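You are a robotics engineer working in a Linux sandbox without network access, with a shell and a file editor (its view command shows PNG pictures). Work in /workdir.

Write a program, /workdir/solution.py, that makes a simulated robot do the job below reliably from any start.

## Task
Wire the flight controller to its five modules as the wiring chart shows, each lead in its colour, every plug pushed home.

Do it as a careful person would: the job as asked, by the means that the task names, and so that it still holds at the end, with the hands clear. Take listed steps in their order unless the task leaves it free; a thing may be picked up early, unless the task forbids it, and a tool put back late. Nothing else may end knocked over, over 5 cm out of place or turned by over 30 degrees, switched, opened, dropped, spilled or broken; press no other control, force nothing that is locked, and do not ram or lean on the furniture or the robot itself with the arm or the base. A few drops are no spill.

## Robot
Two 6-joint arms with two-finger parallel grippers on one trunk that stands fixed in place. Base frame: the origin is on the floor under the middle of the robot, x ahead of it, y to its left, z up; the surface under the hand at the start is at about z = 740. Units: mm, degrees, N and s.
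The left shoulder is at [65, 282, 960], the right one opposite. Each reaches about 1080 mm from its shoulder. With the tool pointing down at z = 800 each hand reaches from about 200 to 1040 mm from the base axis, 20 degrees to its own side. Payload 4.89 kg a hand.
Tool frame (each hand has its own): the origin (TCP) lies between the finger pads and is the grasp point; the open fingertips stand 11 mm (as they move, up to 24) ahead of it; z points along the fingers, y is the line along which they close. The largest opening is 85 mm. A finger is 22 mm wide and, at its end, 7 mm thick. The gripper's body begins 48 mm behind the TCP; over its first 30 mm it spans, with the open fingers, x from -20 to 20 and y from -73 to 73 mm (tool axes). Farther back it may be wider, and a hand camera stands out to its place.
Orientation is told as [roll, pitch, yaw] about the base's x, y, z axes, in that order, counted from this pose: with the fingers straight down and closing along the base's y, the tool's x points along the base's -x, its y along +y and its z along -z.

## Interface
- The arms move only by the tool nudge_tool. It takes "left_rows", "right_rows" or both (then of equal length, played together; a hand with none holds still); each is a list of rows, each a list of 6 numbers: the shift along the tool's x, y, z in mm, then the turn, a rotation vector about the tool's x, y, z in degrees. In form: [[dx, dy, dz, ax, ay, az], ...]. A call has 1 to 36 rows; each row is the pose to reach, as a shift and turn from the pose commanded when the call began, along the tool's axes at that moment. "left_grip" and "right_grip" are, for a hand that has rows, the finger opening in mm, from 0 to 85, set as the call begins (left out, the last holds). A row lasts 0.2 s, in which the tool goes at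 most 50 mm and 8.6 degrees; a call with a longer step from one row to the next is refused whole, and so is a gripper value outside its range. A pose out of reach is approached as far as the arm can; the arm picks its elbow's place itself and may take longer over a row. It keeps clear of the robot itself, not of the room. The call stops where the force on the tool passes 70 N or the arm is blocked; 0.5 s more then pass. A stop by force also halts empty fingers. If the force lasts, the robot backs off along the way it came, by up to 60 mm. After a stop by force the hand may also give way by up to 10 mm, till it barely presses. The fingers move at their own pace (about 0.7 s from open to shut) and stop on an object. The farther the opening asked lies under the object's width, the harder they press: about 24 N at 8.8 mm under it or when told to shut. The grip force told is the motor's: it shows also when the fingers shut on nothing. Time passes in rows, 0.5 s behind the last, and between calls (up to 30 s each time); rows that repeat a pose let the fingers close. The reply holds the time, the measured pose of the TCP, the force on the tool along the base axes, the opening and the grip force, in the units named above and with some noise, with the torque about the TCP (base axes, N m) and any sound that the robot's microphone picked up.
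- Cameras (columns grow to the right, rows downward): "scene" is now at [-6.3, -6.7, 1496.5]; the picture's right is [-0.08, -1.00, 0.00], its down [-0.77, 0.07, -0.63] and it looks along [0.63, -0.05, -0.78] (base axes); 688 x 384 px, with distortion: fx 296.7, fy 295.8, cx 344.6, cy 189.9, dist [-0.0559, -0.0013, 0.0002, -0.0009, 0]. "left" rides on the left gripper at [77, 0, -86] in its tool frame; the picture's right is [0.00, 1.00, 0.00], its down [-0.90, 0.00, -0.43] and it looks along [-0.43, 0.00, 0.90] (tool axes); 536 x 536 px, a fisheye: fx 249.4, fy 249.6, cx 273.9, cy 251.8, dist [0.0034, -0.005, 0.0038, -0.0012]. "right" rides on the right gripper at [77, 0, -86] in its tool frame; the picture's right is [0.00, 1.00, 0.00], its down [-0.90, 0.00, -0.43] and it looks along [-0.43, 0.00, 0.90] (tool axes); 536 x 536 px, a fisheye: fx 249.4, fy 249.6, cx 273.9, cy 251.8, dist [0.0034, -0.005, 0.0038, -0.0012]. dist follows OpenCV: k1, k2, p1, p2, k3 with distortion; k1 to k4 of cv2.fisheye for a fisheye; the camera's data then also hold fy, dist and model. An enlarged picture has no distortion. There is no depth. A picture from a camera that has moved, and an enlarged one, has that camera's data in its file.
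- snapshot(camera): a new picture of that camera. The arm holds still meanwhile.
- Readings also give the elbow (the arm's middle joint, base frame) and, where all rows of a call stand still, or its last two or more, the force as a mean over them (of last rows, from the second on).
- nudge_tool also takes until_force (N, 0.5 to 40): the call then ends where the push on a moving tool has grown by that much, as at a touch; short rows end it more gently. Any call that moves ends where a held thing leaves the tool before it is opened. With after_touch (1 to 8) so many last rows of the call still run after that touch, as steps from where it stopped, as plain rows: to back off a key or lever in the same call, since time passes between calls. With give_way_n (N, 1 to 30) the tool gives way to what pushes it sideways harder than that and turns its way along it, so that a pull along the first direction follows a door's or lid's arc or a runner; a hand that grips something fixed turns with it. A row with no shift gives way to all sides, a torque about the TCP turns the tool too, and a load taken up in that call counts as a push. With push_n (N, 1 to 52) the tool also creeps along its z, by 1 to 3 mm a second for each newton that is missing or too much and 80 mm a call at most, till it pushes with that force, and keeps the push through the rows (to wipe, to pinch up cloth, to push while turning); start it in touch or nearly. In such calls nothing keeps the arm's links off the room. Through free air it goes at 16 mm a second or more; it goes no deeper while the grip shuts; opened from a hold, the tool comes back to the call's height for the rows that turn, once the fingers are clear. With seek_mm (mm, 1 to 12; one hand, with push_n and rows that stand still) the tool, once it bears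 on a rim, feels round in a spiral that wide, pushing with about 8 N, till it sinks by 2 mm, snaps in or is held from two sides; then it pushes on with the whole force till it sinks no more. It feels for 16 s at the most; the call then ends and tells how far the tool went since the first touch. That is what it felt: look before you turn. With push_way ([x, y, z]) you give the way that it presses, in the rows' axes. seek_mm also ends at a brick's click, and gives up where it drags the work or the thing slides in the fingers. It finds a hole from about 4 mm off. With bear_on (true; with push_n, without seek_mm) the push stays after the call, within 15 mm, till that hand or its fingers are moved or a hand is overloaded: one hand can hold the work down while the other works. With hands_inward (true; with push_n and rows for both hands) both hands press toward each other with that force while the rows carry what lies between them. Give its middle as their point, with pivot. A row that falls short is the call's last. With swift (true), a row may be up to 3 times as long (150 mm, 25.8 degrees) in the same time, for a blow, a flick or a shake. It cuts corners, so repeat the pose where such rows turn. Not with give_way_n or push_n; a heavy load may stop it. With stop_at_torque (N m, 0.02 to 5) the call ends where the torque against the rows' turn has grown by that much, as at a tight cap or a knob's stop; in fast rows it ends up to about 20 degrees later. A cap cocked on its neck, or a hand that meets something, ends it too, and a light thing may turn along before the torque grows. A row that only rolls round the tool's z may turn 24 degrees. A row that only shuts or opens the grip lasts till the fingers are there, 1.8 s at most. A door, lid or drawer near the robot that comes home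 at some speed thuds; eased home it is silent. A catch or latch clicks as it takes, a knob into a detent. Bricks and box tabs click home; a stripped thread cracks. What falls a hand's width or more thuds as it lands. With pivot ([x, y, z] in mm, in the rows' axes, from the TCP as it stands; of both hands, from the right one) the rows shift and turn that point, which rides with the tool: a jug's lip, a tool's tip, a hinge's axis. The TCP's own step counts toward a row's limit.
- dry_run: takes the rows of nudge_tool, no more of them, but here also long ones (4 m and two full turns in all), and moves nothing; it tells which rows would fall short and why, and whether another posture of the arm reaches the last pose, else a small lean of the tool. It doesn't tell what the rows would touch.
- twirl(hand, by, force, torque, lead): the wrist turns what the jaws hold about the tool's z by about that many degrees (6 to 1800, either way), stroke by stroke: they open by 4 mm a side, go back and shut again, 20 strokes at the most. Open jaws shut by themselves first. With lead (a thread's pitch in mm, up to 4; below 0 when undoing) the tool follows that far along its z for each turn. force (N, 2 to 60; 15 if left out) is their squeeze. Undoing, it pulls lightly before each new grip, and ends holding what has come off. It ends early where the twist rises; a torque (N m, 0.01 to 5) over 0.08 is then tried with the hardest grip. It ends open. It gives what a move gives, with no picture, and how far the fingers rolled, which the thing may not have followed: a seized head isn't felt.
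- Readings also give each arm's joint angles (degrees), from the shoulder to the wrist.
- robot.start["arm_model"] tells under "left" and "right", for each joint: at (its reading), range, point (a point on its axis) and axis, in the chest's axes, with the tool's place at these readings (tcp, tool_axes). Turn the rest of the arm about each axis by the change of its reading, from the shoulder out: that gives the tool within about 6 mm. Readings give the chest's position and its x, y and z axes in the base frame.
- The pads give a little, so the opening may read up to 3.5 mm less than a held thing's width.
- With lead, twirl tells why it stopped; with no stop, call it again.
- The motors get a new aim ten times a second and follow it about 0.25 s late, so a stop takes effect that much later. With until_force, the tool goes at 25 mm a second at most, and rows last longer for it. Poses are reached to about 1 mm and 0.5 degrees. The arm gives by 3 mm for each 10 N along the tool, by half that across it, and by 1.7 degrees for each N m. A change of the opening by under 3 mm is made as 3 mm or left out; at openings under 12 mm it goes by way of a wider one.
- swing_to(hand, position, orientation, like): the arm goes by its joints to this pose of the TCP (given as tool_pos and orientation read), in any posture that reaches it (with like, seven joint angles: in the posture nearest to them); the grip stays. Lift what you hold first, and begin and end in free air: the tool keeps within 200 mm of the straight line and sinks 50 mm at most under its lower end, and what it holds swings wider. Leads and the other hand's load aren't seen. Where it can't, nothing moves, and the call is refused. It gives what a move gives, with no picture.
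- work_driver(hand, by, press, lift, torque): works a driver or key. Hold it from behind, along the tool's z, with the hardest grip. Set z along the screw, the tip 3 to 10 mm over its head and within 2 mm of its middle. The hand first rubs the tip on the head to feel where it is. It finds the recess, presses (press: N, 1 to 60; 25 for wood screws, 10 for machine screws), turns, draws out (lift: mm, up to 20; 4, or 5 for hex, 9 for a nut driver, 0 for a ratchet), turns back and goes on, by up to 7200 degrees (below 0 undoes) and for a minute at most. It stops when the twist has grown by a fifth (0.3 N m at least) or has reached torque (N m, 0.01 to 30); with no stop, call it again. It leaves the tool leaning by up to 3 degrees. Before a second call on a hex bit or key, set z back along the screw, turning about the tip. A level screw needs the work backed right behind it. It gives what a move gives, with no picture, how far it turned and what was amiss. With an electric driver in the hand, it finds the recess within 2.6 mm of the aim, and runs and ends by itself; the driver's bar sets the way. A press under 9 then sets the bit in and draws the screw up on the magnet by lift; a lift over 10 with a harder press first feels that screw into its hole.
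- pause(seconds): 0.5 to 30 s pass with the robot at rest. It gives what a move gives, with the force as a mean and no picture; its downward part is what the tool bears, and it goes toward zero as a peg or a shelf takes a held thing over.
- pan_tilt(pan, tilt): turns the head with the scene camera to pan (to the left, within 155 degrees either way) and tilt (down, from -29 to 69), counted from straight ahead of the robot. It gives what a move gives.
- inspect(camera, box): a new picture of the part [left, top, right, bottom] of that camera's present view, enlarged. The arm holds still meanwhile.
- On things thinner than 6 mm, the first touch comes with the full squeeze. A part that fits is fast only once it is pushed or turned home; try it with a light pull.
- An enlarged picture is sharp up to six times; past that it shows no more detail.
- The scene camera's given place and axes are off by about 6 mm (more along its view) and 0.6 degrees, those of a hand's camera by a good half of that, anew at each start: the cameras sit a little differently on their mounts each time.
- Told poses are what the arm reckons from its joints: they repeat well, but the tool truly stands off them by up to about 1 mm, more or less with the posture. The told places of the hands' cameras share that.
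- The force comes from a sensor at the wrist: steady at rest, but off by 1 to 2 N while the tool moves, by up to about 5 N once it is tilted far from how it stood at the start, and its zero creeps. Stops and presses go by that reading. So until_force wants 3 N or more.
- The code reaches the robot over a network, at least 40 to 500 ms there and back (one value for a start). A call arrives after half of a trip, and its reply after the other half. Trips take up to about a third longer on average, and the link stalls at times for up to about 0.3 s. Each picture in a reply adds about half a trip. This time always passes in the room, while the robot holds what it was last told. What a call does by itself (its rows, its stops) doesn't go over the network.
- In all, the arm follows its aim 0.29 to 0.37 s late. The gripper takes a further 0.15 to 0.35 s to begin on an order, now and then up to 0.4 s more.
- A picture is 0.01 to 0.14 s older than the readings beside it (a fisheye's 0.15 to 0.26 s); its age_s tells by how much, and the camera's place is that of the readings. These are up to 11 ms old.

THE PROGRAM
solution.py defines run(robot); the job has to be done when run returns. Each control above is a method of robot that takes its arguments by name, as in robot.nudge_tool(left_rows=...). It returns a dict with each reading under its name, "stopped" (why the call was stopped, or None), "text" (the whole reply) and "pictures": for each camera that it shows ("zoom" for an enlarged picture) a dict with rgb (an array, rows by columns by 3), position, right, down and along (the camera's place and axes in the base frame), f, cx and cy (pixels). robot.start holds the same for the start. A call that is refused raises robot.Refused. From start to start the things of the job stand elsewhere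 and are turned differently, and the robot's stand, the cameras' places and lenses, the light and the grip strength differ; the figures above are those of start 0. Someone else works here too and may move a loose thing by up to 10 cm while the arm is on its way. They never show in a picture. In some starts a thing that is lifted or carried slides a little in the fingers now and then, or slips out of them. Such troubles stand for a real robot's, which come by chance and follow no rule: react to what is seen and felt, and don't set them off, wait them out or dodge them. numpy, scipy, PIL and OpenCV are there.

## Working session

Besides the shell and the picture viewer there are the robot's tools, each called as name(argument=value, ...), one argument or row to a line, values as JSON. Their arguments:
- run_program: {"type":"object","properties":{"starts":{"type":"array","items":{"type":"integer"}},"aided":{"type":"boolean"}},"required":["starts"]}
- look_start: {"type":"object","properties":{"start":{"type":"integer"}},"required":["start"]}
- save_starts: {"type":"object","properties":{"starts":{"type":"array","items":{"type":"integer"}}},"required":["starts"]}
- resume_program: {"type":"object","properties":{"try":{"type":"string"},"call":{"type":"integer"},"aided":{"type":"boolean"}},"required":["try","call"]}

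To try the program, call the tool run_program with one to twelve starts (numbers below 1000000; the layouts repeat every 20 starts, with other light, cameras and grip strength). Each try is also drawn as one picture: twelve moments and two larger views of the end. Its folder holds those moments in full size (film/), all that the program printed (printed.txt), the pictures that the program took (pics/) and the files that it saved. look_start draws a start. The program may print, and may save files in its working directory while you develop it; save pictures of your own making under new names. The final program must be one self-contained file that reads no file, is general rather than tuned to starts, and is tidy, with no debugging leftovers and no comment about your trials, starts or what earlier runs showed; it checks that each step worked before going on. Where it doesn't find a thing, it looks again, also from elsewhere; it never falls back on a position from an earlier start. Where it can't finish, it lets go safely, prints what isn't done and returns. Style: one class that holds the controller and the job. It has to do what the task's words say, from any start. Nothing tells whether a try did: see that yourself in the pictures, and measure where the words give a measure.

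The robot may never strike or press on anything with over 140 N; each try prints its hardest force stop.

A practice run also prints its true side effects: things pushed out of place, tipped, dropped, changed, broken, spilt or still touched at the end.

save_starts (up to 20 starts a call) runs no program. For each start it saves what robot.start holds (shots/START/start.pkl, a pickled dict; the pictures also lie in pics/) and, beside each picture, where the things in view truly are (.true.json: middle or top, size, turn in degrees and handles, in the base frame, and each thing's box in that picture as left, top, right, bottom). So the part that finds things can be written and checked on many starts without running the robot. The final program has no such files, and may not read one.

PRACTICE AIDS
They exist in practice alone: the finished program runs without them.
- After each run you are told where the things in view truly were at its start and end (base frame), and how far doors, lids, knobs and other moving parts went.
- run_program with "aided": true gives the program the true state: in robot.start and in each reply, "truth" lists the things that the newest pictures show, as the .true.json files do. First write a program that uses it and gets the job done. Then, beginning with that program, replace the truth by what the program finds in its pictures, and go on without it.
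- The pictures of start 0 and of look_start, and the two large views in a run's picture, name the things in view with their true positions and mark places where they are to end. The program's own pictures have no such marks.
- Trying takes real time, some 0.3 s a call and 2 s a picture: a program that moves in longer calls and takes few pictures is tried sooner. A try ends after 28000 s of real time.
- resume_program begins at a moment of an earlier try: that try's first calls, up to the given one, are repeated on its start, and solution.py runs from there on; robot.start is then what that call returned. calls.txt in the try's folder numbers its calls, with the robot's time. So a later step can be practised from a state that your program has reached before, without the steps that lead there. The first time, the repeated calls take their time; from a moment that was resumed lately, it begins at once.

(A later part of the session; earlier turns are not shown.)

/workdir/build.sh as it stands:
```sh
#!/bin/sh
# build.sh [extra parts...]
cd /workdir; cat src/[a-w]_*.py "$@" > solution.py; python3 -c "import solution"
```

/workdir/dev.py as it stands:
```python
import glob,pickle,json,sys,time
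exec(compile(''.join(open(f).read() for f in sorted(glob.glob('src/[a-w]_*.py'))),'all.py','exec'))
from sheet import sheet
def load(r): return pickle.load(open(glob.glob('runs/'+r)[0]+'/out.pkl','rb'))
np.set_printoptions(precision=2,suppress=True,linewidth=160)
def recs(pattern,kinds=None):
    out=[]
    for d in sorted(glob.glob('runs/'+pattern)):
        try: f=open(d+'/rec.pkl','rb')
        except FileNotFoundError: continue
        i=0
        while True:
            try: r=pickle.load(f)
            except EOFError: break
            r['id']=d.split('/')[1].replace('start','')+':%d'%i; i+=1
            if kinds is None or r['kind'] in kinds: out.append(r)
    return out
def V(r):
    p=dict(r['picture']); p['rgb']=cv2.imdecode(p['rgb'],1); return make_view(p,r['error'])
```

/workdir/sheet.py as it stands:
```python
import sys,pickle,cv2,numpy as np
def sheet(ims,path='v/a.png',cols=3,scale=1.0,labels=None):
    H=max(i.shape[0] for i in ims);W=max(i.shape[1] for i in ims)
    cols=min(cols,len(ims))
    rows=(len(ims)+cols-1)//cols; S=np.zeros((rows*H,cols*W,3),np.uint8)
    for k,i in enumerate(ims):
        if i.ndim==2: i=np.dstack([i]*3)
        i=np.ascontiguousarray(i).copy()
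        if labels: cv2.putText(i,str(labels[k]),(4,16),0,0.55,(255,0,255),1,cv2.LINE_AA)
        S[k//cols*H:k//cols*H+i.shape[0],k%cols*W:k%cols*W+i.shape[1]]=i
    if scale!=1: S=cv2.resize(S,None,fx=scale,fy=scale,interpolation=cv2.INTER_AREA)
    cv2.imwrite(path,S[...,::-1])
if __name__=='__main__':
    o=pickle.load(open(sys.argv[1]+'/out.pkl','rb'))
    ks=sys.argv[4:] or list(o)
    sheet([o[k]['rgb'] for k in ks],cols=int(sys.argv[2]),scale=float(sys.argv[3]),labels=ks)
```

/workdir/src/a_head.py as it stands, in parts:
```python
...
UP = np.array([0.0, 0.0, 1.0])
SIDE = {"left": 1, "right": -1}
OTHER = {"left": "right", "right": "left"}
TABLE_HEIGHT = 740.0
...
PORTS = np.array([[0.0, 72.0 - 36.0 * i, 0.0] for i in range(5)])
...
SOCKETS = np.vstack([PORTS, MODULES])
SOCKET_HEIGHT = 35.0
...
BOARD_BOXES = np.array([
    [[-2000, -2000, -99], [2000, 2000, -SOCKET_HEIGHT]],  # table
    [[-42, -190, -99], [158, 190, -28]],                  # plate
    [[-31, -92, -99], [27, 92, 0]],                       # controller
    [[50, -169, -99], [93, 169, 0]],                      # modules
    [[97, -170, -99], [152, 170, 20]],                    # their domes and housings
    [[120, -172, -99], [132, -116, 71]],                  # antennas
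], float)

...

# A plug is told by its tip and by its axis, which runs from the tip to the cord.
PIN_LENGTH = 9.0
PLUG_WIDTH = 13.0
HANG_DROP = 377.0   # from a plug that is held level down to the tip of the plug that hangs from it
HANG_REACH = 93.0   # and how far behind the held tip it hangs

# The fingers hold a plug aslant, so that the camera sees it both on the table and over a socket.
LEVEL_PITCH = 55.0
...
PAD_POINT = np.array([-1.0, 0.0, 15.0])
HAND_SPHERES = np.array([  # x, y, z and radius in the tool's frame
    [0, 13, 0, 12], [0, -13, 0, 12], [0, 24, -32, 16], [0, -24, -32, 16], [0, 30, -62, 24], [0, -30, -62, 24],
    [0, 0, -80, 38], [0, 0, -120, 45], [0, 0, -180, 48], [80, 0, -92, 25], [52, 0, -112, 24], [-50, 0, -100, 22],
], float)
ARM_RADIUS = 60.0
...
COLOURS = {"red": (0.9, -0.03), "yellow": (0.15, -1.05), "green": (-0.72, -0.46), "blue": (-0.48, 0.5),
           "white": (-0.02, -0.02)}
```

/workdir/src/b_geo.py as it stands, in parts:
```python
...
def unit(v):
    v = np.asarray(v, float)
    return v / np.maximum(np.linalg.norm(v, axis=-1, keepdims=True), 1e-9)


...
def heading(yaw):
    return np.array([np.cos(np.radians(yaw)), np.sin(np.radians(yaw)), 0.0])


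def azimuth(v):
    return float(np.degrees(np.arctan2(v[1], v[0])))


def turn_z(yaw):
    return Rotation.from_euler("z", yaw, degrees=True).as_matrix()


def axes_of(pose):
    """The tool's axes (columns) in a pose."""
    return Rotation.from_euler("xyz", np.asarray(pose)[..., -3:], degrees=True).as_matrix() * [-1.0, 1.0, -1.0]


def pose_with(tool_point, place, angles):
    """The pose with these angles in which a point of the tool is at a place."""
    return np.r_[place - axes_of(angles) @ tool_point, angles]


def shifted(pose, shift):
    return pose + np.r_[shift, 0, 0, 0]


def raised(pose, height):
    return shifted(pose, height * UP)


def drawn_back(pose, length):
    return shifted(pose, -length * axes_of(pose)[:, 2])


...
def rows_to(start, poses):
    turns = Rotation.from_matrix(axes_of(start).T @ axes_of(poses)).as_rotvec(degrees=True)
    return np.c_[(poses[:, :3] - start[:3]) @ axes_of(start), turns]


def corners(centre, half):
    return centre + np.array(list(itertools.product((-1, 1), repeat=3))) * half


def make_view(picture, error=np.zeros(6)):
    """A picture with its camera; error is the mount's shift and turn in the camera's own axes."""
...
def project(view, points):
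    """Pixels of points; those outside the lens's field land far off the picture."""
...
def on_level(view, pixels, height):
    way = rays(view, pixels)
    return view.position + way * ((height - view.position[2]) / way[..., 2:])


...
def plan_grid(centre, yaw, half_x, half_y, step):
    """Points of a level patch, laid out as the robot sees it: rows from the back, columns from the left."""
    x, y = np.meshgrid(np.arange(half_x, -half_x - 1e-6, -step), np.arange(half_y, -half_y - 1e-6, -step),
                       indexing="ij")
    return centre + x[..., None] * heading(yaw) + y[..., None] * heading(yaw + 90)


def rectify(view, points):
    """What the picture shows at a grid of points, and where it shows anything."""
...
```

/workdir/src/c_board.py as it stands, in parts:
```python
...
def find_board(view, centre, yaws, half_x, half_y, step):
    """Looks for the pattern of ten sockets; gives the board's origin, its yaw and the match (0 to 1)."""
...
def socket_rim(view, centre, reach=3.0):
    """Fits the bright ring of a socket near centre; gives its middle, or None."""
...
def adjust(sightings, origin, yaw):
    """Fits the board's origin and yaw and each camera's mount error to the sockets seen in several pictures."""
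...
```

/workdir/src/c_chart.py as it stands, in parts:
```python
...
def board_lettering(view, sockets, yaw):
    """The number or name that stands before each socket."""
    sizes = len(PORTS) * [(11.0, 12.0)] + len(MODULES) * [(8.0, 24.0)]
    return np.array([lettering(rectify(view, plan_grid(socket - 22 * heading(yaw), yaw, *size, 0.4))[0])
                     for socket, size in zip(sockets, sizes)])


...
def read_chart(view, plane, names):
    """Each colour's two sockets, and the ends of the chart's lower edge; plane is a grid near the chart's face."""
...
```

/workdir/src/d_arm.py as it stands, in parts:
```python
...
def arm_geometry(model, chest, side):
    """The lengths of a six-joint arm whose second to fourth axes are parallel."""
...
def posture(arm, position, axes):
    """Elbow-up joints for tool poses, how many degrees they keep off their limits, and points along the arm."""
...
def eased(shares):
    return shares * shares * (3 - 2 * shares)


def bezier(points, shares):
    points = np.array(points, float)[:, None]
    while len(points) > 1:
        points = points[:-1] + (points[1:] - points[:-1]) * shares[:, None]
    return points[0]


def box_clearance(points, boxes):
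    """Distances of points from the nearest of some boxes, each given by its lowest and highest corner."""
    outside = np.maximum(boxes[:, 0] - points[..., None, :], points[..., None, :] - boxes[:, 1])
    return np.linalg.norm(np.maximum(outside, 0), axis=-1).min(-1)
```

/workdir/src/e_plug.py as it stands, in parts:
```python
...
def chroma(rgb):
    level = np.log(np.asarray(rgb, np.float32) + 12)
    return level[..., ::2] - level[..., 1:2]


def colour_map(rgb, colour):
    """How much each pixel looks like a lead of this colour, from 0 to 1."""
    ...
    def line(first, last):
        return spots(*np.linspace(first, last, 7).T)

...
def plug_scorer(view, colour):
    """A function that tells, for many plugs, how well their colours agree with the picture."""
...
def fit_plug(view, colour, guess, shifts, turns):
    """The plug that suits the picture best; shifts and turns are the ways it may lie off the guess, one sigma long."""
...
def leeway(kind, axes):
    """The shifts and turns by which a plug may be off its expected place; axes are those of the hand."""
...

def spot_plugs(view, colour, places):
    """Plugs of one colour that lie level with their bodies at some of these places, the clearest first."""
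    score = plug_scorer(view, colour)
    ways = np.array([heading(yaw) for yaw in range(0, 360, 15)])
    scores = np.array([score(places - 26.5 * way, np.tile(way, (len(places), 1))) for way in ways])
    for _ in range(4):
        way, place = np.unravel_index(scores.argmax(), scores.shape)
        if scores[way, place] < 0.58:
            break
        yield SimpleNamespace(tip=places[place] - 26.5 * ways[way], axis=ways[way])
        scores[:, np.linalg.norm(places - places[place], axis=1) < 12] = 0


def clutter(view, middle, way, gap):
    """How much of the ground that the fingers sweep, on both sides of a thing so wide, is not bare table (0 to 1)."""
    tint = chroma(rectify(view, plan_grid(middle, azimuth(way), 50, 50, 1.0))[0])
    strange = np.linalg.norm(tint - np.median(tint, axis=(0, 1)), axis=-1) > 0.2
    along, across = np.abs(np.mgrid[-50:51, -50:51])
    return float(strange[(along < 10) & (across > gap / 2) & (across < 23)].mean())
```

```bash
cd /workdir && python3 - <<'E'
s=open('src/a_head.py').read()
s=s.replace('''    [[-2000, -2000, -99], [2000, 2000, -SOCKET_HEIGHT]],  # table
    [[-42, -190, -99], [158, 190, -28]],                  # plate
    [[-31, -92, -99], [27, 92, 0]],                       # controller
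    [[50, -169, -99], [93, 169, 0]],                      # modules
    [[97, -170, -99], [152, 170, 20]],                    # their domes and housings
    [[120, -172, -99], [132, -116, 71]],                  # antennas
''','''    [[-43, -191, -99], [159, 191, -28]],  # plate
    [[-31, -92, -99], [27, 92, 0]],       # controller
    [[50, -169, -99], [93, 169, 0]],      # modules
    [[97, -170, -99], [152, 170, 20]],    # their domes and housings
    [[120, -172, -99], [132, -116, 71]],  # antennas
''')
s=s.replace('''
# A plug is told by''','''# The room that the leaning chart takes up, from the middle of its lower edge.
CHART_BOXES = np.array([[[45.0 * step - 8, -212, -99], [185, 212, 67 * (step + 1)]] for step in range(4)])

# A plug is told by''')
a=s.index('# The fingers hold a plug aslant'); b=s.index('HAND_SPHERES')
s=s[:a]+'''# The fingers hold a plug aslant, so that the camera sees it both on the table and over a socket.  On the table,
# each pitch has the fingers' lowest edge (its x in the tool's frame) so far from the plug's tip; the first is best.
TABLE_GRASPS = [(55.0, -11.0, 28.0), (35.0, -11.0, 31.0), (10.0, -11.0, 37.0), (-25.0, 11.0, 23.0)]
UPRIGHT_PITCH = -35.0
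PAD_POINT = np.array([-1.0, 0.0, 15.0])
UPRIGHT_GRIP = SimpleNamespace(tip=np.array([16.2, 0.0, 39.6]), axis=np.array([-0.574, 0.0, -0.819]))
FINGER_LENGTH = 24.0
FINGER_TIPS = np.array([[x, y, FINGER_LENGTH] for x in (-11.0, 11.0) for y in (-20.0, 20.0)])
'''+s[b:]
s+='''
# Where to look for leads: camera, middle (x, y) and half size (x, y) in the board's frame; nearer looks come second.
SURVEYS = [[("scene", 45, 260, 305, 280), ("scene", 45, -260, 305, 280)],
           [("left", 150, 250, 200, 260), ("left", -120, 230, 180, 260),
            ("right", 150, -250, 200, 260), ("right", -120, -230, 180, 260)]]
PATIENCE = 9  # setbacks that one lead may have
'''
open('src/a_head.py','w').write(s)

s=open('src/b_geo.py').read()
s=s.replace('''def shifted(pose, shift):''','''def carrying(grip, tip, yaw, lean=0.0):
    """The pose that brings a gripped plug's tip to a place, with the plug leaning so far from upright."""
    return pose_with(grip.tip, tip, [0.0, lean - np.degrees(np.arctan2(-grip.axis[0], -grip.axis[2])), yaw])


def upright(tip):
    return SimpleNamespace(tip=tip, axis=UP)


def shifted(pose, shift):''')
open('src/b_geo.py','w').write(s)

s=open('src/e_plug.py').read()
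a=s.index('def spot_plugs')
s=s[:a]+'''def spot_plugs(view, colour, places):
    """Plugs of one colour that lie level with their bodies at some of these places."""
    score = plug_scorer(view, colour)
    ways = np.array([heading(yaw) for yaw in range(0, 360, 15)])
    scores = np.array([score(places - 26.5 * way, np.tile(way, (len(places), 1))) for way in ways])
    plugs = []
    while scores.max() > 0.58 and len(plugs) < 6:
        way, place = np.unravel_index(scores.argmax(), scores.shape)
        guess = SimpleNamespace(tip=places[place] - 26.5 * ways[way], axis=ways[way])
        plugs.append(fit_plug(view, colour, guess, *leeway("spotted", np.eye(3))))
        scores[:, np.linalg.norm(places - places[place], axis=1) < 12] = 0
    return [plug for plug in plugs if plug.colour > 0.6 and plug.outline > 0.13]


def best_pair(plugs):
    """The two clearest plugs that are not the same one."""
    plugs = sorted(plugs, key=lambda plug: -plug.colour - 3 * plug.outline)
    return plugs[:1] + [plug for plug in plugs[1:]
                        if np.linalg.norm(plug.tip - plugs[0].tip + 23 * (plug.axis - plugs[0].axis)) > 12][:1]


def unbroken(painted, grid, plugs):
    """Whether a cord shows all the way between two plugs, as it does where no other lies across it."""
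    labels = cv2.connectedComponents((painted > 0.5).astype(np.uint8))[1]
    first, second = (set(labels[np.linalg.norm(grid - plug.tip - 56 * plug.axis, axis=-1) < 7]) for plug in plugs)
    return bool(first & second - {0})


def bare_table(image, seen):
    """The pixels that have the picture's prevailing colour."""
    tint = chroma(image)
    return np.linalg.norm(tint - np.median(tint[seen], axis=0), axis=-1) < 0.2


def clutter(view, middle, way, width):
    """How much of the ground that the fingers sweep, on both sides of a thing so wide, is taken up (0 to 1)."""
    image, seen = rectify(view, plan_grid(middle, azimuth(way), 50, 50, 1.0))
    along, across = np.abs(np.mgrid[-50:51, -50:51])
    return 1 - float(bare_table(image, seen)[(along < 10) & (across > width / 2 + 5) & (across < 23)].mean())


def cord_stretches(painted, grid):
    """Places on long, thin lines of a colour, each with the line's way."""
    _, labels, stats, _ = cv2.connectedComponentsWithStats((painted > 0.5).astype(np.uint8))
    lines = (labels > 0) & (stats[labels, cv2.CC_STAT_AREA] > 120) & (cv2.blur(painted, (11, 11)) < 0.45)
    points, stretches = grid[lines], []
    for point in points[::12]:
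        near = points[np.linalg.norm(points - point, axis=1) < 14]
        _, spread, ways = np.linalg.svd(near - near.mean(0), full_matrices=False)
        if len(near) > 25 and spread[1] < 0.3 * spread[0]:
            stretches.append(SimpleNamespace(middle=near.mean(0), way=ways[0]))
    return stretches
'''
open('src/e_plug.py','w').write(s)
E
cat > src/m_ctl.py <<'E'


# ---------------------------------------------------------------- the controller and the job

class Wiring:
    """Drives the robot through the job.  A step that goes wrong raises RuntimeError, and run() takes it up."""

    def __init__(self, robot):
        self.robot = robot
        self.reading = robot.start
        chest = np.array(robot.start["chest position"])
        self.arms = {hand: arm_geometry(robot.start["arm_model"][hand], chest, SIDE[hand]) for hand in SIDE}
        self.wide = dict(robot.start["pictures"])
        self.start_pose = {hand: self.pose(hand) for hand in SIDE}
        self.aim = dict(self.start_pose)  # the poses last asked for
        self.error = {camera: np.zeros(6) for camera in self.wide}
        self.origin, self.yaw = None, 0.0
        self.chart = None       # its lower edge
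        self.wanted = {}        # colour: its port and its module, in the order of work
        self.seated = {}        # socket: the colour of the plug in it
        self.doubted = set()    # sockets whose plugs may have been pulled out again
        self.checked = False    # whether all plugs were seen to be home since the last one went in
        self.lead = None        # the colour in work
        self.held = {}          # hand: its plug, in the tool's frame
        self.spoiled = set()    # hands whose grip is of no more use
        self.loose_end = None   # about where the plug is that no hand holds
        self.tried = []         # places where a hand went to take something
        self.setbacks = dict.fromkeys([None, *COLOURS], 0)

    # ------------------------------------------------------------ moving

    def pose(self, hand):
        """The tool's pose, with the yaw counted the way the wrist is wound."""
        pose = np.r_[self.reading[hand + "_tool_pos"], self.reading[hand + "_orientation"]]
        return wound(pose, self.reading[hand + "_joint angles"], SIDE[hand])

    def force(self, hand):
        return np.array(self.reading[hand + "_wrist_force"])

    def gap(self, hand):
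        return self.reading[hand + "_finger_gap"]

    def heard(self, sound):
        return any(line.startswith("heard") and sound in line for line in self.reading["text"].splitlines())

    def nudge(self, paths, grip=None, guard=None):
        """Plays a row for each pose; raises if a plug has left the fingers meanwhile."""
        orders = {"until_force": guard} if guard else {}
        for hand, poses in paths.items():
            orders[hand + "_rows"] = rows_to(self.aim[hand], poses).tolist()
            if grip is not None:
                orders[hand + "_grip"] = grip
        self.reading = self.robot.nudge_tool(**orders)
        for hand, poses in paths.items():
            self.aim[hand] = self.pose(hand) if self.reading["stopped"] else poses[-1]
        if self.heard("pop"):
            self.doubted |= set(self.seated)
        lost = [hand for hand in self.held if self.gap(hand) < 0.8 * PLUG_WIDTH]
        for hand in lost:
            self.part_with(hand)
        if lost:
            raise RuntimeError("a plug slipped out of the fingers")
        if self.reading["stopped"] and not guard:
            raise RuntimeError("a move was stopped: " + self.reading["stopped"])

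    def glide(self, goals, speed=240.0, grip=None):
        """Takes hands to poses on eased paths; poses before a hand's last one bend its path towards them."""
        paths, count, fine = {}, 2.0, np.linspace(0, 1, 50)
        for hand, poses in goals.items():
            pose, aim = self.pose(hand), self.aim[hand]
            self.aim[hand] = np.where(np.abs(pose - aim) > 0.7, pose, aim)
            paths[hand] = [self.aim[hand]] + [self.wound(hand, pose) for pose in np.atleast_2d(poses)]
            steps = np.diff(bezier(paths[hand], eased(fine)), axis=0) * len(fine)
            count = max(count, np.linalg.norm(steps[:, :3], axis=1).max() / (0.2 * speed),
                        np.linalg.norm(steps[:, 3:], axis=1).max() / 7.5)
        shares = np.r_[eased(np.linspace(0, 1, int(count) + 2)[1:]), 1]
        for part in np.array_split(shares, -(-len(shares) // 36)):
            self.nudge({hand: bezier(path, part) for hand, path in paths.items()}, grip)
        if any(np.linalg.norm((self.pose(hand) - self.aim[hand])[:3]) > 12 for hand in paths):
            raise RuntimeError("a move fell short")

    def creep(self, hand, shift, speed, guard=None):
        """Shifts a hand's aim at an even pace; with a guard, only till the push has grown by so many newtons."""
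        count = int(np.clip(np.ceil(np.linalg.norm(shift) / (0.2 * speed)), 1, 35))
        shares = np.r_[np.arange(1, count + 1), count] / count
        self.nudge({hand: bezier([self.aim[hand], shifted(self.aim[hand], shift)], shares)}, guard=guard)
        return not self.reading["stopped"]

    def set_fingers(self, hand, opening):
        if hand in self.held:
            self.part_with(hand)
        self.nudge({hand: np.tile(self.aim[hand], (3, 1))}, opening)

    def wound(self, hand, pose):
        return wound(pose, posture(self.arms[hand], pose[:3], axes_of(pose)).joints, SIDE[hand])

    def park(self):
        """Takes the empty hands back, up and out to their own sides."""
        goals = {}
        for hand, side in SIDE.items():
            pose, parking = self.pose(hand), np.array([450.0, 450.0 * side, 1060.0, 0.0, 0.0, 0.0])
            if hand not in self.held and np.linalg.norm(pose - parking) > 20:
                if self.gap(hand) < 20:
                    self.set_fingers(hand, 24)
                back = drawn_back(pose, np.clip(1060 - pose[2], 0, 120))
                goals[hand] = [raised(back, np.clip(1060 - back[2], 0, 100)), parking]
        if goals:
            self.glide(goals)

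    # ------------------------------------------------------------ places

    @property
    def table(self):
        return self.origin[2] - SOCKET_HEIGHT

    def from_board(self, points):
        return self.origin + np.asarray(points, float) @ turn_z(self.yaw).T

    def on_board(self, points):
        return (points - self.origin) @ turn_z(self.yaw)

    def home(self, socket):
        """A plug as it stands when it is home in this socket."""
        return upright(self.from_board(SOCKETS[socket]) - PIN_LENGTH * UP)

    def clearance(self, points, but=None):
        """How far points are from the chart, the board and the plugs in all sockets but one."""
        plugs = SOCKETS[[socket for socket in self.seated if socket != but]].reshape(-1, 1, 3)
        clear = box_clearance(self.on_board(points), np.vstack([BOARD_BOXES, plugs + [[-7, -7, 0], [7, 7, 55]]]))
        if self.chart is None:
            return clear
        on_chart = (points - self.chart.mean(0)) @ turn_z(azimuth(self.chart[0] - self.chart[1]) - 90)
        return np.minimum(clear, box_clearance(on_chart, CHART_BOXES))

    def room(self, hand, pose, but=None):
        """How far hand and arm keep from the table and what stands on it; far below 0 for a pose out of reach."""
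        arm = posture(self.arms[hand], pose[:3], axes_of(pose))
        if arm.spare < 3:
            return -100.0
        points = np.vstack([pose[:3] + HAND_SPHERES[:, :3] @ axes_of(pose).T, arm.points])
        radii = np.r_[HAND_SPHERES[:, 3], np.full(len(arm.points), ARM_RADIUS)]
        return float((np.minimum(self.clearance(points, but), points[:, 2] - self.table) - radii).min())

    def tips_clear(self, pose, but=None):
        """Whether the fingertips, a little open, keep off the board."""
        return self.clearance(pose[:3] + FINGER_TIPS @ axes_of(pose).T, but).min() > 1

    # ------------------------------------------------------------ looking

    def look(self, camera, points):
        """An enlarged picture that takes in these points, as far as the camera sees them."""
        view = make_view(self.wide[camera], self.error[camera])
        if camera in SIDE:
            then, now = self.start_pose[camera], self.pose(camera)
            turn = axes_of(now) @ axes_of(then).T
            view.position, view.axes = now[:3] + turn @ (view.position - then[:3]), turn @ view.axes
        size = np.array(view.rgb.shape[1::-1])
        pixels = np.clip(project(view, np.reshape(points, (-1, 3))), 0, size)
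        half = np.maximum(np.ptp(pixels, axis=0), size / 6) / 2
        middle = np.clip((pixels.min(0) + pixels.max(0)) / 2, half, size - half)
        reply = self.robot.inspect(camera=camera, box=[int(v) for v in np.r_[middle - half, middle + half]])
        return make_view(reply["pictures"]["zoom"], self.error[camera])

    def show(self, hand, target, pitch, yaw, distance):
        """Takes a hand's camera to where it has a place on the board in clear view, if there is room for that."""
        spot = np.array([77.0, 0.0, -86.0]) + distance * unit([-0.15, 0, 1])
        pose = pose_with(spot, self.from_board(target), [0.0, pitch, self.yaw + yaw])
        if self.room(hand, pose) < 30:
            return False
        self.glide({hand: pose}, grip=60)
        return True

    def locate(self, camera, guess, kind, colour=None):
        """Measures a plug near its expected place, looking a second time more widely; None if it is not there."""
        shifts, turns = map(np.array, leeway(kind, axes_of(self.pose(camera)) if camera in SIDE else np.eye(3)))
        for scale in (1.0, 1.8):
            half = 14 + 2.2 * scale * np.linalg.norm(shifts, axis=0)
            view = self.look(camera, corners(guess.tip + 23 * guess.axis, half + 8 * np.abs(guess.axis)))
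            plug = fit_plug(view, colour or self.lead, guess, scale * shifts, scale * turns)
            if plug.colour > 0.3 and plug.outline > 0.14:
                return plug
        return None

    # ------------------------------------------------------------ the plug in a hand

    def held_plug(self, hand):
        pose, grip = self.pose(hand), self.held[hand]
        return SimpleNamespace(tip=pose[:3] + axes_of(pose) @ grip.tip, axis=axes_of(pose) @ grip.axis)

    def hold(self, hand, plug):
        pose = self.pose(hand)
        self.held[hand] = SimpleNamespace(tip=(plug.tip - pose[:3]) @ axes_of(pose), axis=plug.axis @ axes_of(pose))

    def part_with(self, hand):
        self.loose_end = self.held_plug(hand).tip
        self.spoiled.discard(hand)
        del self.held[hand]

    def close_on(self, hand, plug):
        """Shuts the fingers and checks that they hold the plug."""
        self.set_fingers(hand, 0)
        if abs(self.gap(hand) - PLUG_WIDTH) > 1.8:
            raise RuntimeError("the fingers did not close on the plug")
        self.hold(hand, plug)

    def measure_grip(self, hand):
        """Sees how the plug sits in the fingers now; tells whether it showed."""
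        plug = self.locate(hand, self.held_plug(hand), "held")
        if plug:
            self.hold(hand, plug)
        return plug is not None

    def give_up_grip(self, hand, why):
        self.spoiled.add(hand)
        raise RuntimeError(why)
E
cat > src/n_setup.py <<'E'

    # ------------------------------------------------------------ getting to know the place

    def set_up(self):
        """Finds the board, measures it and the cameras' mounts, and reads the chart."""
        self.park()
        sighting = self.find_the_board()
        self.calibrate([sighting])
        view = make_view(sighting.view.picture, self.error["scene"])
        chart = self.find_the_chart(board_lettering(view, self.from_board(SOCKETS), self.yaw))
        self.chart = chart.edge
        # The middle modules come first, so that a hand from the side never reaches over a plug.
        self.wanted = dict(sorted(chart.wanted.items(), key=lambda lead: abs(SOCKETS[lead[1][1], 1] - 1)))

    def find_the_board(self):
        """Finds the board with the head's camera, turning the head if need be."""
        middle = np.array([700.0, 0.0, TABLE_HEIGHT + SOCKET_HEIGHT])
        for head in (None, (0, 50), (25, 50), (-25, 50), (0, 35)):
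            if head:
                self.reading = self.robot.pan_tilt(pan=head[0], tilt=head[1])
                self.wide["scene"] = self.robot.snapshot(camera="scene")["pictures"]["scene"]
            view = self.look("scene", corners(middle, [300, 420, 0]))
            self.origin, self.yaw, _ = find_board(view, middle, np.arange(-45.0, 46.0), 300, 350, 1.5)
            sighting = self.sight_board("scene")
            if sighting:
                return sighting
        raise RuntimeError("the board is not to be seen")

    def sight_board(self, camera):
        """Takes a picture of the board and measures the sockets in it; None if too few of them show."""
        view = self.look(camera, self.from_board(corners(np.array([30.0, 0.0, 0.0]), [65, 175, 0])))
        origin, yaw, match = find_board(view, self.origin, self.yaw + np.arange(-2.0, 2.1), 15, 15, 1.0)
        if match < 0.55:
            return None
        rims = {i: socket_rim(view, origin + turn_z(yaw) @ socket) for i, socket in enumerate(SOCKETS)}
        sockets = [i for i in rims if rims[i] is not None]
        if len(sockets) < 6:
            return None
        return SimpleNamespace(camera=camera, view=view, sockets=sockets,
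                               pixels=project(view, [rims[i] for i in sockets]))

    def calibrate(self, sightings):
        """Shows the board to both hands from three sides, and fits its place and the cameras' mounts to that."""
        for hand, side in SIDE.items():
            for pitch, yaw in ((40, 95), (-25, 0), (-35, -80)):
                if self.show(hand, [40, 30 * side, 0], pitch, yaw * side, 270):
                    sightings.append(self.sight_board(hand) or self.sight_board(hand))
            self.park()
        sightings = [sighting for sighting in sightings if sighting]
        if any(sum(sighting.camera == hand for sighting in sightings) < 2 for hand in SIDE):
            raise RuntimeError("a hand's camera does not see the board")
        self.origin, self.yaw, self.error = adjust(sightings, self.origin, self.yaw)

    def find_the_chart(self, names):
        """Reads the chart that leans behind the board, with the head's camera or else with a hand's."""
        face = plan_grid(np.zeros(3), 0, 240, 400, 1.0) @ Rotation.from_euler("y", 57, degrees=True).as_matrix()
        for camera, y in (("scene", 0), ("scene", 150), ("scene", -150), ("left", 50), ("right", -50)):
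            middle = np.array([330.0, y, 90.0])
            if camera in SIDE and not self.show(camera, middle, -50, 0, 520):
                continue
            plane = self.from_board(middle + face)
            chart = read_chart(self.look(camera, plane[::40, ::40]), plane, names)
            self.park()
            if chart:
                return chart
        raise RuntimeError("the chart cannot be read")
E
cat > src/o_find.py <<'E'

    # ------------------------------------------------------------ finding a lead

    def in_sight(self, view, places):
        """Which places on the table lie neither under nor behind the board or the chart."""
        ways = (view.position - places) / (view.position - places)[:, 2:]
        heights = np.r_[0:60:6, 60:270:30][:, None]
        return self.clearance(places[:, None] + heights * ways[:, None]).min(1) > 1

    def survey(self, colours, camera, x, y, half_x, half_y):
        """Looks over a part of the table; gives, by colour, the plugs that lie there and stretches of cord."""
        plugs, cords = {colour: [] for colour in colours}, {colour: [] for colour in colours}
        middle = [x, y, 7 - SOCKET_HEIGHT]
        if camera in SIDE and not self.show(camera, middle, -10, 0, 430):
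            return plugs, cords
        grid = plan_grid(self.from_board(middle), self.yaw, half_x, half_y, 1.5)
        view = self.look(camera, grid[::20, ::20])
        self.park()
        image, seen = rectify(view, grid)
        bright = image.max(-1)
        on_table = seen & (cv2.blur(bare_table(image, seen).astype(np.float32), (31, 31)) > 0.45)
        by_dark = cv2.erode(bright, np.ones((21, 21))) < 0.6 * cv2.blur(bright, (5, 5))
        likely = on_table & by_dark & (np.indices(seen.shape).sum(0) % 2 == 0)
        for colour in colours:
            painted = (colour_map(image, colour) * seen).astype(np.float32)
            places = grid[likely & (cv2.blur(painted, (5, 5)) > 0.55)]
            places = places[self.in_sight(view, places)]
            plugs[colour] = pair = best_pair(spot_plugs(view, colour, places) if len(places) else [])
            for plug in pair:
                plug.covered = len(pair) == 2 and not unbroken(painted, grid, pair)
                plug.clutter = clutter(view, plug.tip + 29 * plug.axis, plug.axis, PLUG_WIDTH)
            for cord in cord_stretches(painted * on_table, grid):
                cord.middle = on_level(view, project(view, cord.middle), self.table + 2)
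                if self.in_sight(view, cord.middle[None])[0]:
                    cord.clutter = clutter(view, cord.middle, cord.way, 4.0)
                    cords[colour].append(cord)
        return plugs, cords

    def times_tried(self, place):
        return sum(np.linalg.norm(place - other) < 12 for other in self.tried)

    def can_grasp(self, hand, pose):
        return self.tips_clear(pose) and min(self.room(hand, pose), self.room(hand, raised(pose, 150))) > 0

    def table_grasp(self, hand, plug, style):
        """The pose in which a hand takes a lying plug in one of the ways of TABLE_GRASPS."""
        pitch, edge, along = style
        place = np.r_[(plug.tip + along * plug.axis)[:2], self.table + 1.0]
        return pose_with(np.array([edge, 0.0, FINGER_LENGTH]), place, [0.0, pitch, azimuth(plug.axis)])

    def plug_grasps(self, colour, pair):
        """The ways to take a lead by a plug, each with its cost: early in the order, on top and lying free is best."""
        for plug, hand, style in itertools.product(pair, SIDE, TABLE_GRASPS):
            pose, tries = self.table_grasp(hand, plug, style), self.times_tried(plug.tip)
            if tries < 2 and self.can_grasp(hand, pose):
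                cost = (20 * list(self.wanted).index(colour) + 30 * max(plug.covered, min(5 * plug.clutter, 1))
                        + 10 * plug.clutter + 8 * tries + 12 * TABLE_GRASPS.index(style)
                        + np.linalg.norm((pose[:3] - self.arms[hand].base)[:2]) / 100)
                yield SimpleNamespace(colour=colour, hand=hand, plug=plug, style=style, cost=cost,
                                      far_end=pair[0].tip if plug is pair[-1] else pair[-1].tip)

    def cord_grasps(self, colour, cords):
        """The ways to take a lead by its cord, each with its cost: far from the board and lying free is best."""
        for cord, hand, turn in itertools.product(cords, SIDE, (0, 180)):
            yaw = (azimuth(cord.way) + turn + 180) % 360 - 180
            pose = np.r_[cord.middle[:2], self.table + FINGER_LENGTH + 0.5, 0.0, 0.0, yaw]
            if not self.times_tried(cord.middle) and self.can_grasp(hand, pose):
                cost = (100 * cord.clutter - min(self.clearance(cord.middle), 60) / 5 + abs(yaw) / 90
                        + np.linalg.norm((pose[:3] - self.arms[hand].base)[:2]) / 100)
                yield SimpleNamespace(colour=colour, hand=hand, cord=cord, pose=pose, cost=cost)

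    def fetch_lead(self, colours):
        """Takes up the next lead by a plug; if no plug lies well, it first draws a lead out by its cord."""
        plugs, cords = {colour: [] for colour in colours}, {colour: [] for colour in colours}
        for looks in SURVEYS:
            for look in looks:
                new_plugs, new_cords = self.survey(colours, *look)
                for colour in colours:
                    plugs[colour] = best_pair(plugs[colour] + new_plugs[colour])
                    cords[colour] += new_cords[colour]
            grasps = [grasp for colour in colours for grasp in self.plug_grasps(colour, plugs[colour])]
            if grasps:
                return self.pick_up(min(grasps, key=lambda grasp: grasp.cost))
        grasps = [grasp for colour in colours for grasp in self.cord_grasps(colour, cords[colour])]
        if grasps:
            return self.draw_out(min(grasps, key=lambda grasp: grasp.cost))
        self.lead = colours[0]
        self.setbacks[self.lead] += 3
        raise RuntimeError("it lies nowhere that a hand can take it")
E
cat > src/p_job.py <<'E'

    # ------------------------------------------------------------ taking a lead

    def descend(self, hand, pose):
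        """Lowers the open fingers to the table, feeling for anything under them."""
        self.glide({hand: raised(pose, 18)}, speed=120)
        self.creep(hand, (pose - self.pose(hand))[:3], 20, guard=8)
        if self.pose(hand)[2] > pose[2] + 2.5:
            raise RuntimeError("the fingers came down on something")

    def pick_up(self, grasp):
        """Takes a plug off the table."""
        hand, self.lead = grasp.hand, grasp.colour
        self.tried.append(grasp.plug.tip)
        pose = self.table_grasp(hand, grasp.plug, grasp.style)
        self.glide({hand: [raised(pose, 220), raised(pose, 70)]}, grip=26)
        plug = self.locate(hand, grasp.plug, "lying")
        if plug is None:
            raise RuntimeError("the plug no longer lies where it was seen")
        pose = self.table_grasp(hand, plug, grasp.style)
        if not self.can_grasp(hand, pose):
            raise RuntimeError("there is no room for the fingers")
        self.descend(hand, pose)
        self.close_on(hand, plug)
        self.loose_end = grasp.far_end
        self.glide({hand: raised(pose, 60)}, speed=100)
        self.measure_grip(hand)

    def draw_out(self, grasp):
        """Takes a lead by its cord and lays it out before the board, where its plugs lie free."""
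        hand, self.lead = grasp.hand, grasp.colour
        self.tried.append(grasp.cord.middle)
        self.setbacks[self.lead] += 1
        self.glide({hand: [raised(grasp.pose, 220), raised(grasp.pose, 70)]}, grip=28)
        self.descend(hand, grasp.pose)
        self.set_fingers(hand, 0)
        if self.gap(hand) < 1:
            raise RuntimeError("the fingers did not close on the cord")
        self.glide({hand: raised(grasp.pose, 150)}, speed=80)
        angles = [0.0, 0.0, 90.0 * SIDE[hand]]
        self.glide({hand: [np.r_[place + 450 * UP, angles] for place in self.way_round(grasp.cord.middle)]}, speed=150)
        aside = self.front() + 150 * SIDE[hand] * heading(self.yaw + 90)
        self.glide({hand: [np.r_[self.front() + 150 * UP, angles], np.r_[aside + 35 * UP, angles]]}, speed=120)
        self.set_fingers(hand, 30)

    def front(self):
        """Where a lead changes hands: on the table before the board."""
        return self.from_board([-160.0, 0.0, -SOCKET_HEIGHT])

    def way_round(self, place):
        """Points on the table that lead from a place round the board to the front."""
        x, y, _ = self.on_board(place)
        wide = np.sign(y) * max(abs(y), 270) if x > -90 else y
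        return [*self.from_board([[x, y, -SOCKET_HEIGHT], [x, wide, -SOCKET_HEIGHT], [-160, wide, -SOCKET_HEIGHT]]),
                self.front()]

    def hanging(self, hand, foot):
        """The pose in which the lead hangs from this hand with its free tip at foot."""
        yaw = 110.0 * SIDE[hand]
        return carrying(self.held[hand], foot + HANG_DROP * UP - HANG_REACH * heading(yaw), yaw, 90.0)

    def carry_to_front(self, hand):
        """Lifts the lead right above its loose end, so that it hardly swings, and takes it to the front."""
        start, beside, bend, front = self.way_round(self.loose_end)
        x, y, _ = self.on_board(start)
        on_board = -70 < x < 160 and abs(y) < 180
        height = (200 if on_board else 50) * UP
        feet = [start + (bend - start) * share for share in np.linspace(0, 1, 21)]
        foot = next((foot for foot in feet if self.room(hand, self.hanging(hand, foot + height)) > 0), front)
        self.glide({hand: [raised(self.pose(hand), 100), self.hanging(hand, foot - 25 * UP)]}, speed=200)
        self.glide({hand: self.hanging(hand, foot + height)}, speed=50)
        places = [front] if on_board else self.way_round(foot)[1:]
        self.glide({hand: [self.hanging(hand, place + height) for place in places]}, speed=150)
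        self.loose_end = front

    def hanging_grasp(self, hand, plug):
        yaw = -80.0 * SIDE[hand]
        lean = np.clip(np.degrees(np.arctan2(plug.axis @ heading(yaw), plug.axis[2])), -10, 10)
        return pose_with(PAD_POINT, plug.tip + 30 * plug.axis, [0.0, UPRIGHT_PITCH + lean, yaw])

    def still_lead(self, holder, plug):
        """Touches the hanging plug on the table till it no longer swings; gives it, or None if it does not show."""
        hand, still = OTHER[holder], None
        plug = self.locate(hand, plug, "swinging") or plug
        for _ in range(4):
            self.glide({holder: raised(self.pose(holder), self.table - 7 - plug.tip[2])}, speed=50)
            self.creep(holder, 14 * UP, 4)
            self.glide({holder: raised(self.pose(holder), 25)}, speed=30)
            guess = upright(np.r_[plug.tip[:2], self.table + 32])
            first = self.locate(hand, guess, "swinging")
            still = first and self.locate(hand, first, "hanging")
            if still and np.linalg.norm(still.tip - first.tip) < 3:
                break
            plug = first or guess
        return still

    def take_free_end(self, holder):
        """Hangs the lead before the board, where the other hand takes its lower plug."""
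        hand, plug = OTHER[holder], upright(self.front() + 40 * UP)
        self.carry_to_front(holder)
        self.measure_grip(holder)
        self.glide({holder: self.hanging(holder, plug.tip), hand: drawn_back(self.hanging_grasp(hand, plug), 140)})
        self.set_fingers(hand, 70)
        plug = self.still_lead(holder, plug)
        if plug is None:
            self.give_up_grip(holder, "its other plug does not hang free")
        self.glide({hand: drawn_back(self.hanging_grasp(hand, plug), 45)}, speed=150, grip=50)
        plug = self.locate(hand, plug, "hanging")
        if plug is None:
            raise RuntimeError("the hanging plug has moved")
        self.glide({hand: self.hanging_grasp(hand, plug)}, speed=80)
        self.close_on(hand, plug)
        self.measure_grip(hand)

    def lay_down(self, hand):
        """Puts this hand's plug on the table before the board; a hand that holds the other end comes along."""
        fixed = [socket for socket in self.wanted[self.lead] if socket in self.seated]
        goals = {}
        for holder in self.held:
            x, y = (-110, SOCKETS[fixed[0], 1]) if fixed else (-160, 100 * SIDE[holder])
            pose = np.r_[self.from_board([x, y, 55 - SOCKET_HEIGHT]), 0.0, -20.0, -80.0 * SIDE[holder]]
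            goals[holder] = [raised(self.pose(holder), 120), raised(pose, 170), pose]
        self.glide(goals, speed=160)
        self.set_fingers(hand, 40)

    # ------------------------------------------------------------ plugging in

    def way_in(self, hand, grip, socket):
        """The best yaw for a hand at a socket, and its merit: ports from the front, modules from the hand's side."""
        port = socket < len(PORTS)
        ways = []
        for turn in np.arange(-60.0, 61.0, 10.0):
            yaw = self.yaw + turn - (0 if port else 70 * SIDE[hand])
            pose = carrying(grip, self.home(socket).tip, yaw)
            room = min(8.0, self.room(hand, pose, socket), self.room(hand, raised(pose, 190)))
            merit = room - abs(turn) / 10 + (0 if port else 2 * np.sign(SOCKETS[socket, 1] * SIDE[hand]))
            fits = room > -4 and self.tips_clear(pose, socket)
            ways.append(SimpleNamespace(hand=hand, socket=socket, yaw=yaw, fits=fits, merit=merit if fits else -99))
        return max(ways, key=lambda way: way.merit)

    def plug_in_next(self):
        """Shares the lead's open sockets out between the hands and plugs in the lower plug."""
        hands = sorted(self.held, key=lambda hand: self.pose(hand)[2])
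        sockets = [socket for socket in self.wanted[self.lead] if socket not in self.seated]
        plans = [[self.way_in(hand, self.held[hand], socket) for hand, socket in zip(hands, order)]
                 for order in itertools.permutations(sockets)]
        plan = max(plans, key=lambda ways: sum(way.merit for way in ways))
        for way in plan:
            if not way.fits:
                self.give_up_grip(way.hand, "a plug sits too askew in the fingers")
        self.plug_in(plan[0].hand, plan[0].socket, plan[0].yaw)

    def bring(self, hand, tips, yaw, speed):
        """Takes the held plug, upright, along these places; the other hand keeps the cord slack above it."""
        goals = {hand: [carrying(self.held[hand], tip, yaw) for tip in tips]}
        other = OTHER[hand]
        if other in self.held:
            above = [tip + [0, 30 * SIDE[other], np.interp(tip[2] - self.origin[2], [0, 150], [270, 200])]
                     for tip in tips]
            goals[other] = [carrying(self.held[other], tip, 110.0 * SIDE[other], 90.0) for tip in above]
        self.glide(goals, speed=speed)

    def plug_in(self, hand, socket, yaw):
        """Brings the held plug over a socket, aims it by the camera, pushes it home and lets go."""
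        hole, tip = self.from_board(SOCKETS[socket]), self.held_plug(hand).tip
        entry = hole + 150 * UP - 40 * heading(yaw)
        lift = [np.r_[tip[:2], entry[2] + 60]] if tip[2] < entry[2] else []
        self.bring(hand, lift + [entry + 30 * UP, entry], yaw, 220)
        self.bring(hand, [hole + 14 * UP], yaw, 110)
        for along, across in ((0, 0), (0, 0), (3, 0), (-3, 0), (0, 2.5), (0, -2.5)):
            if not self.measure_grip(hand):
                self.give_up_grip(hand, "the plug does not show in the fingers")
            pose = carrying(self.held[hand], self.home(socket).tip, yaw)
            if self.room(hand, pose) < -4 or not self.tips_clear(pose):
                raise RuntimeError("the plug has turned in the fingers")
            aim = hole + along * heading(yaw) + across * heading(yaw + 90)
            self.glide({hand: carrying(self.held[hand], aim + 4 * UP, yaw)}, speed=40)
            if self.push_home(hand):
                self.seated[socket], self.checked = self.lead, False
                return self.let_go(hand)
            self.glide({hand: carrying(self.held[hand], hole + 14 * UP, yaw)}, speed=40)
        self.give_up_grip(hand, "the plug does not go in")

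    def push_home(self, hand):
        """Feels whether the pin enters the hole, and then pushes step by step till the plug snaps in."""
        free = self.force(hand)[2]
        self.creep(hand, -9 * UP, 15)
        snapped = self.heard("snap")
        for _ in range(6):
            height, push = self.pose(hand)[2], self.force(hand)[2] - free
            if snapped or push > 21:
                break
            self.creep(hand, -3 * UP, 15)
            snapped = self.heard("snap")
            if height - self.pose(hand)[2] < 0.5 and push > 8:
                break
        self.creep(hand, max(self.force(hand)[2] - free - 4, 0) / 2.4 * UP, 15)
        return snapped

    def let_go(self, hand):
        """Opens the fingers a little and draws the hand out the way it came."""
        self.set_fingers(hand, 22)
        self.creep(hand, -50 * axes_of(self.aim[hand])[:, 2], 25, guard=5)
        self.creep(hand, 100 * UP - 25 * heading(self.aim[hand][5]), 25, guard=5)

    def unplug(self, socket):
        """Takes a plug out of its socket again."""
        self.lead, plug = self.seated[socket], self.home(socket)
        way = max((self.way_in(hand, UPRIGHT_GRIP, socket) for hand in SIDE), key=lambda way: way.merit)
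        hand, pose = way.hand, carrying(UPRIGHT_GRIP, plug.tip, way.yaw)
        near = drawn_back(pose, 50)
        above = shifted(near, 100 * UP - 25 * heading(way.yaw))
        self.glide({hand: [raised(above, 120), above]}, grip=24)
        self.glide({hand: near}, speed=80)
        if not self.creep(hand, (pose - near)[:3], 25, guard=8):
            raise RuntimeError("something is in the way of the fingers")
        self.set_fingers(hand, 0)
        if self.gap(hand) > PLUG_WIDTH + 2.5:
            raise RuntimeError("the fingers have more than the plug between them")
        del self.seated[socket]
        doubted = self.doubted = self.doubted - {socket}
        if self.gap(hand) < 0.8 * PLUG_WIDTH:
            self.loose_end = plug.tip
            raise RuntimeError("a plug has left its socket")
        self.hold(hand, plug)
        self.creep(hand, 30 * UP, 15)
        self.doubted = doubted
        self.measure_grip(hand)
E
sed -i 's/self.doubted |= set(self.seated)/self.doubted = self.doubted | set(self.seated)/' src/m_ctl.py
cat > src/q_run.py <<'E'

    # ------------------------------------------------------------ the job

    def ends_seated(self, colour):
        return [socket for socket in self.wanted[colour] if socket in self.seated]

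    def check_plugs(self):
        """Sees whether each plug is still home, and takes out the first that is not."""
        plugs = {socket: self.locate("scene", self.home(socket), "seated", colour)
                 for socket, colour in self.seated.items() if self.setbacks[colour] < PATIENCE}
        for socket in [socket for socket in plugs if plugs[socket] is None]:
            hand = "left" if SOCKETS[socket, 1] > 0 else "right"
            for yaw in (0, -60 * SIDE[hand]):
                if plugs[socket] is None and self.show(hand, SOCKETS[socket], -35, yaw, 300):
                    plugs[socket] = self.locate(hand, self.home(socket), "seated", self.seated[socket])
            self.park()
        for socket, plug in plugs.items():
            if plug.tip[2] > self.home(socket).tip[2] + 2 if plug else socket in self.doubted:
                self.setbacks[self.seated[socket]] += 3
                return self.unplug(socket)
        self.doubted, self.checked = set(), True

    def step(self):
        """Does the next thing that the state of the job calls for; False when there is none."""
        self.park()
        to_do = [colour for colour in self.wanted
                 if len(self.ends_seated(colour)) < 2 and self.setbacks[colour] < PATIENCE]
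        begun = [socket for colour in to_do for socket in self.ends_seated(colour)]
        if self.held and (self.spoiled or self.lead not in to_do):
            self.lay_down(next(iter(self.spoiled or self.held)))
        elif len(self.held) == 1 and not self.ends_seated(self.lead):
            self.take_free_end(*self.held)
        elif self.held:
            self.plug_in_next()
        elif begun:
            self.unplug(begun[0])
        elif self.doubted or not (to_do or self.checked):
            self.check_plugs()
        elif to_do:
            self.fetch_lead([self.lead] if self.lead in to_do and self.setbacks[self.lead] < 4 else to_do)
        else:
            return False
        return True

    def run(self):
        busy = True
        while busy and self.setbacks[None] < 3 and max(self.setbacks.values()) < PATIENCE + 6:
            try:
                if not self.wanted:
                    self.set_up()
                busy = self.step()
            except (RuntimeError, self.robot.Refused) as trouble:
                print(f"{self.lead or 'no'} lead in work: {trouble}")
                self.setbacks[self.lead] += 1
        self.finish()

    def finish(self):
        """Leaves the hands empty and clear, and tells what is done."""
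        try:
            for hand in list(self.held):
                self.set_fingers(hand, 30)
            self.park()
        except (RuntimeError, self.robot.Refused) as trouble:
            print("The hands are not clear:", trouble)
        undone = [colour for colour in COLOURS if list(self.seated.values()).count(colour) < 2]
        print("Not wired: " + ", ".join(undone) if undone else "All five leads are plugged in.")
E
cat > src/w_main.py <<'E'


def run(robot):
    Wiring(robot).run()
E
python3 - <<'E'
s=open('/workdir/src/p_job.py').read()
s=s.replace("fixed = [socket for socket in self.wanted[self.lead] if socket in self.seated]","fixed = self.ends_seated(self.lead)")
open('/workdir/src/p_job.py','w').write(s)
E
./build.sh; cat > t15.py <<'E'
exec(open('dev.py').read())
from multiprocessing import Pool
cv2.setNumThreads(1)
START=pickle.load(open('shots/0/start.pkl','rb'))
def fake(d):
    Q=recs(d,['survey','chart','board']); w=Wiring(SimpleNamespace(start=START)); w.origin,w.yaw,w.error['scene']=Q[0]['origin'],Q[0]['yaw'],Q[0]['error']
    w.park=lambda:None; w.look=lambda c,p:V(Q[0])
    c=w.find_the_chart(board_lettering(V(Q[1]),w.from_board(SOCKETS),w.yaw)); w.chart=c.edge
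    w.wanted=dict(sorted(c.wanted.items(), key=lambda lead: abs(SOCKETS[lead[1][1], 1] - 1)))
    return w,Q
def one(d):
    w,Q=fake(d); t0=time.time(); P={c:[] for c in w.wanted}; C={c:[] for c in w.wanted}
    for r,l in zip(Q[2:4],SURVEYS[0]):
        w.look=lambda c,p:V(r); p,cd=w.survey(list(P),*l)
        for c in P: P[c]=best_pair(P[c]+p[c]); C[c]+=cd[c]
    s=d[4:]+' %.0fs '%(time.time()-t0)
    for c in P:
        T=[t['centre'] for r in Q[2:4] for t in r['truth'] if t['name']==c+' plug']
        e=[min(np.linalg.norm(p.tip+22.5*p.axis-t) for t in T) for p in P[c]]
        g=min(w.plug_grasps(c,P[c]),key=lambda g:g.cost,default=None)
        s+=' %s%d%s%s:%s/%d'%(c[0],len(P[c]),'!'*int(max(e+[0])>6),'c'*any(p.covered for p in P[c]),g and '%s%d,%d'%(g.hand[0],g.style[0],g.cost),len(C[c]))
    return s
if __name__=='__main__':
    with Pool(2) as pool: print(*pool.map(one,[d[5:] for d in sorted(glob.glob('runs/01[34]*')+glob.glob('runs/011_start17')+glob.glob('runs/011_start2'))]),sep='\n')
E
python3 t15.py
```

```text
start17 9s  r2:r55,6/74 b2:r55,27/20 w2:l55,81/21 y1:l55,99/51 g2:l55,85/51
start2 7s  r2:r55,4/53 b2:r55,26/16 w2:l55,46/86 y2:l55,65/65 g2:l55,84/71
start0 8s  r2:r55,4/62 b2:r55,27/68 w2:l55,47/22 y2:l55,66/57 g2:l55,85/78
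start12 8s  r2:r55,8/70 b2:r55,27/12 w2:l55,48/52 y2:l55,102/42 g2:l55,86/68
start18 8s  r2:r55,5/63 b2:r55,24/72 w2:l55,48/27 y2:l55,66/51 g2:l55,84/71
start4 7s  r2:r55,4/59 b2:r55,26/36 w2:l55,55/27 y1:l55,77/44 g2:l55,84/71
start21 9s  r2:r55,6/74 b2c:r55,57/25 w2:l55,48/28 y2:l55,66/68 g2:l55,84/77
start23 8s  r2c:r55,36/60 b2c:r55,57/65 w2:l55,48/24 y2:l55,67/55 g2:l55,85/67
start25 7s  r2:r55,5/63 b2:r55,27/72 w2:l35,60/80 y2:l55,72/69 g2:l55,85/75
start27 7s  r2:r55,5/63 b2:r55,26/69 w2:l55,48/22 y2:l55,69/64 g2:l55,86/71
start28 6s  r2:r55,5/64 b2:r55,26/47 w2c:l55,77/31 y2c:l55,96/63 g2:l55,84/74
start31 5s  r2:r55,4/57 b2:r55,26/7 w1:l55,48/71 y2:l55,66/49 g2:l55,84/69
start33 7s  r2:r55,5/61 b2:r55,27/5 w2c:l55,78/67 y2:l55,67/62 g2:l55,85/76
start34 8s  r2:r55,5/64 b2:r55,27/68 w2:l55,48/9 y2:l55,79/72 g2:l55,85/61
```

```bash
cd /workdir && cat > t16.py <<'E'
exec(open('dev.py').read())
ims=[]
for pat,side,cs in (('014_start23',-1,('red','blue')),('014_start28',1,('yellow','white')),('014_start31',-1,('red','blue')),('014_start34',1,('yellow','white'))):
    r=recs(pat,['survey'])[0 if side>0 else 1]; v=V(r)
    im=rectify(v,plan_grid(r['origin']+[70,310*side,-28],0,230,150,1.5))[0]
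    a=np.hstack([im,255*np.dstack([colour_map(im,cs[0]),colour_map(im,cs[1]),colour_map(im,cs[1])>.15])]).astype(np.uint8)
    ims.append(cv2.resize(a,None,fx=1.6,fy=1.6,interpolation=cv2.INTER_NEAREST)); print(np.median(chroma(im),(0,1)))
sheet(ims,cols=2)
E
python3 t16.py
```

```text
[-0.23  0.13]
[-0.22  0.16]
[-0.26  0.19]
[-0.17  0.11]
```

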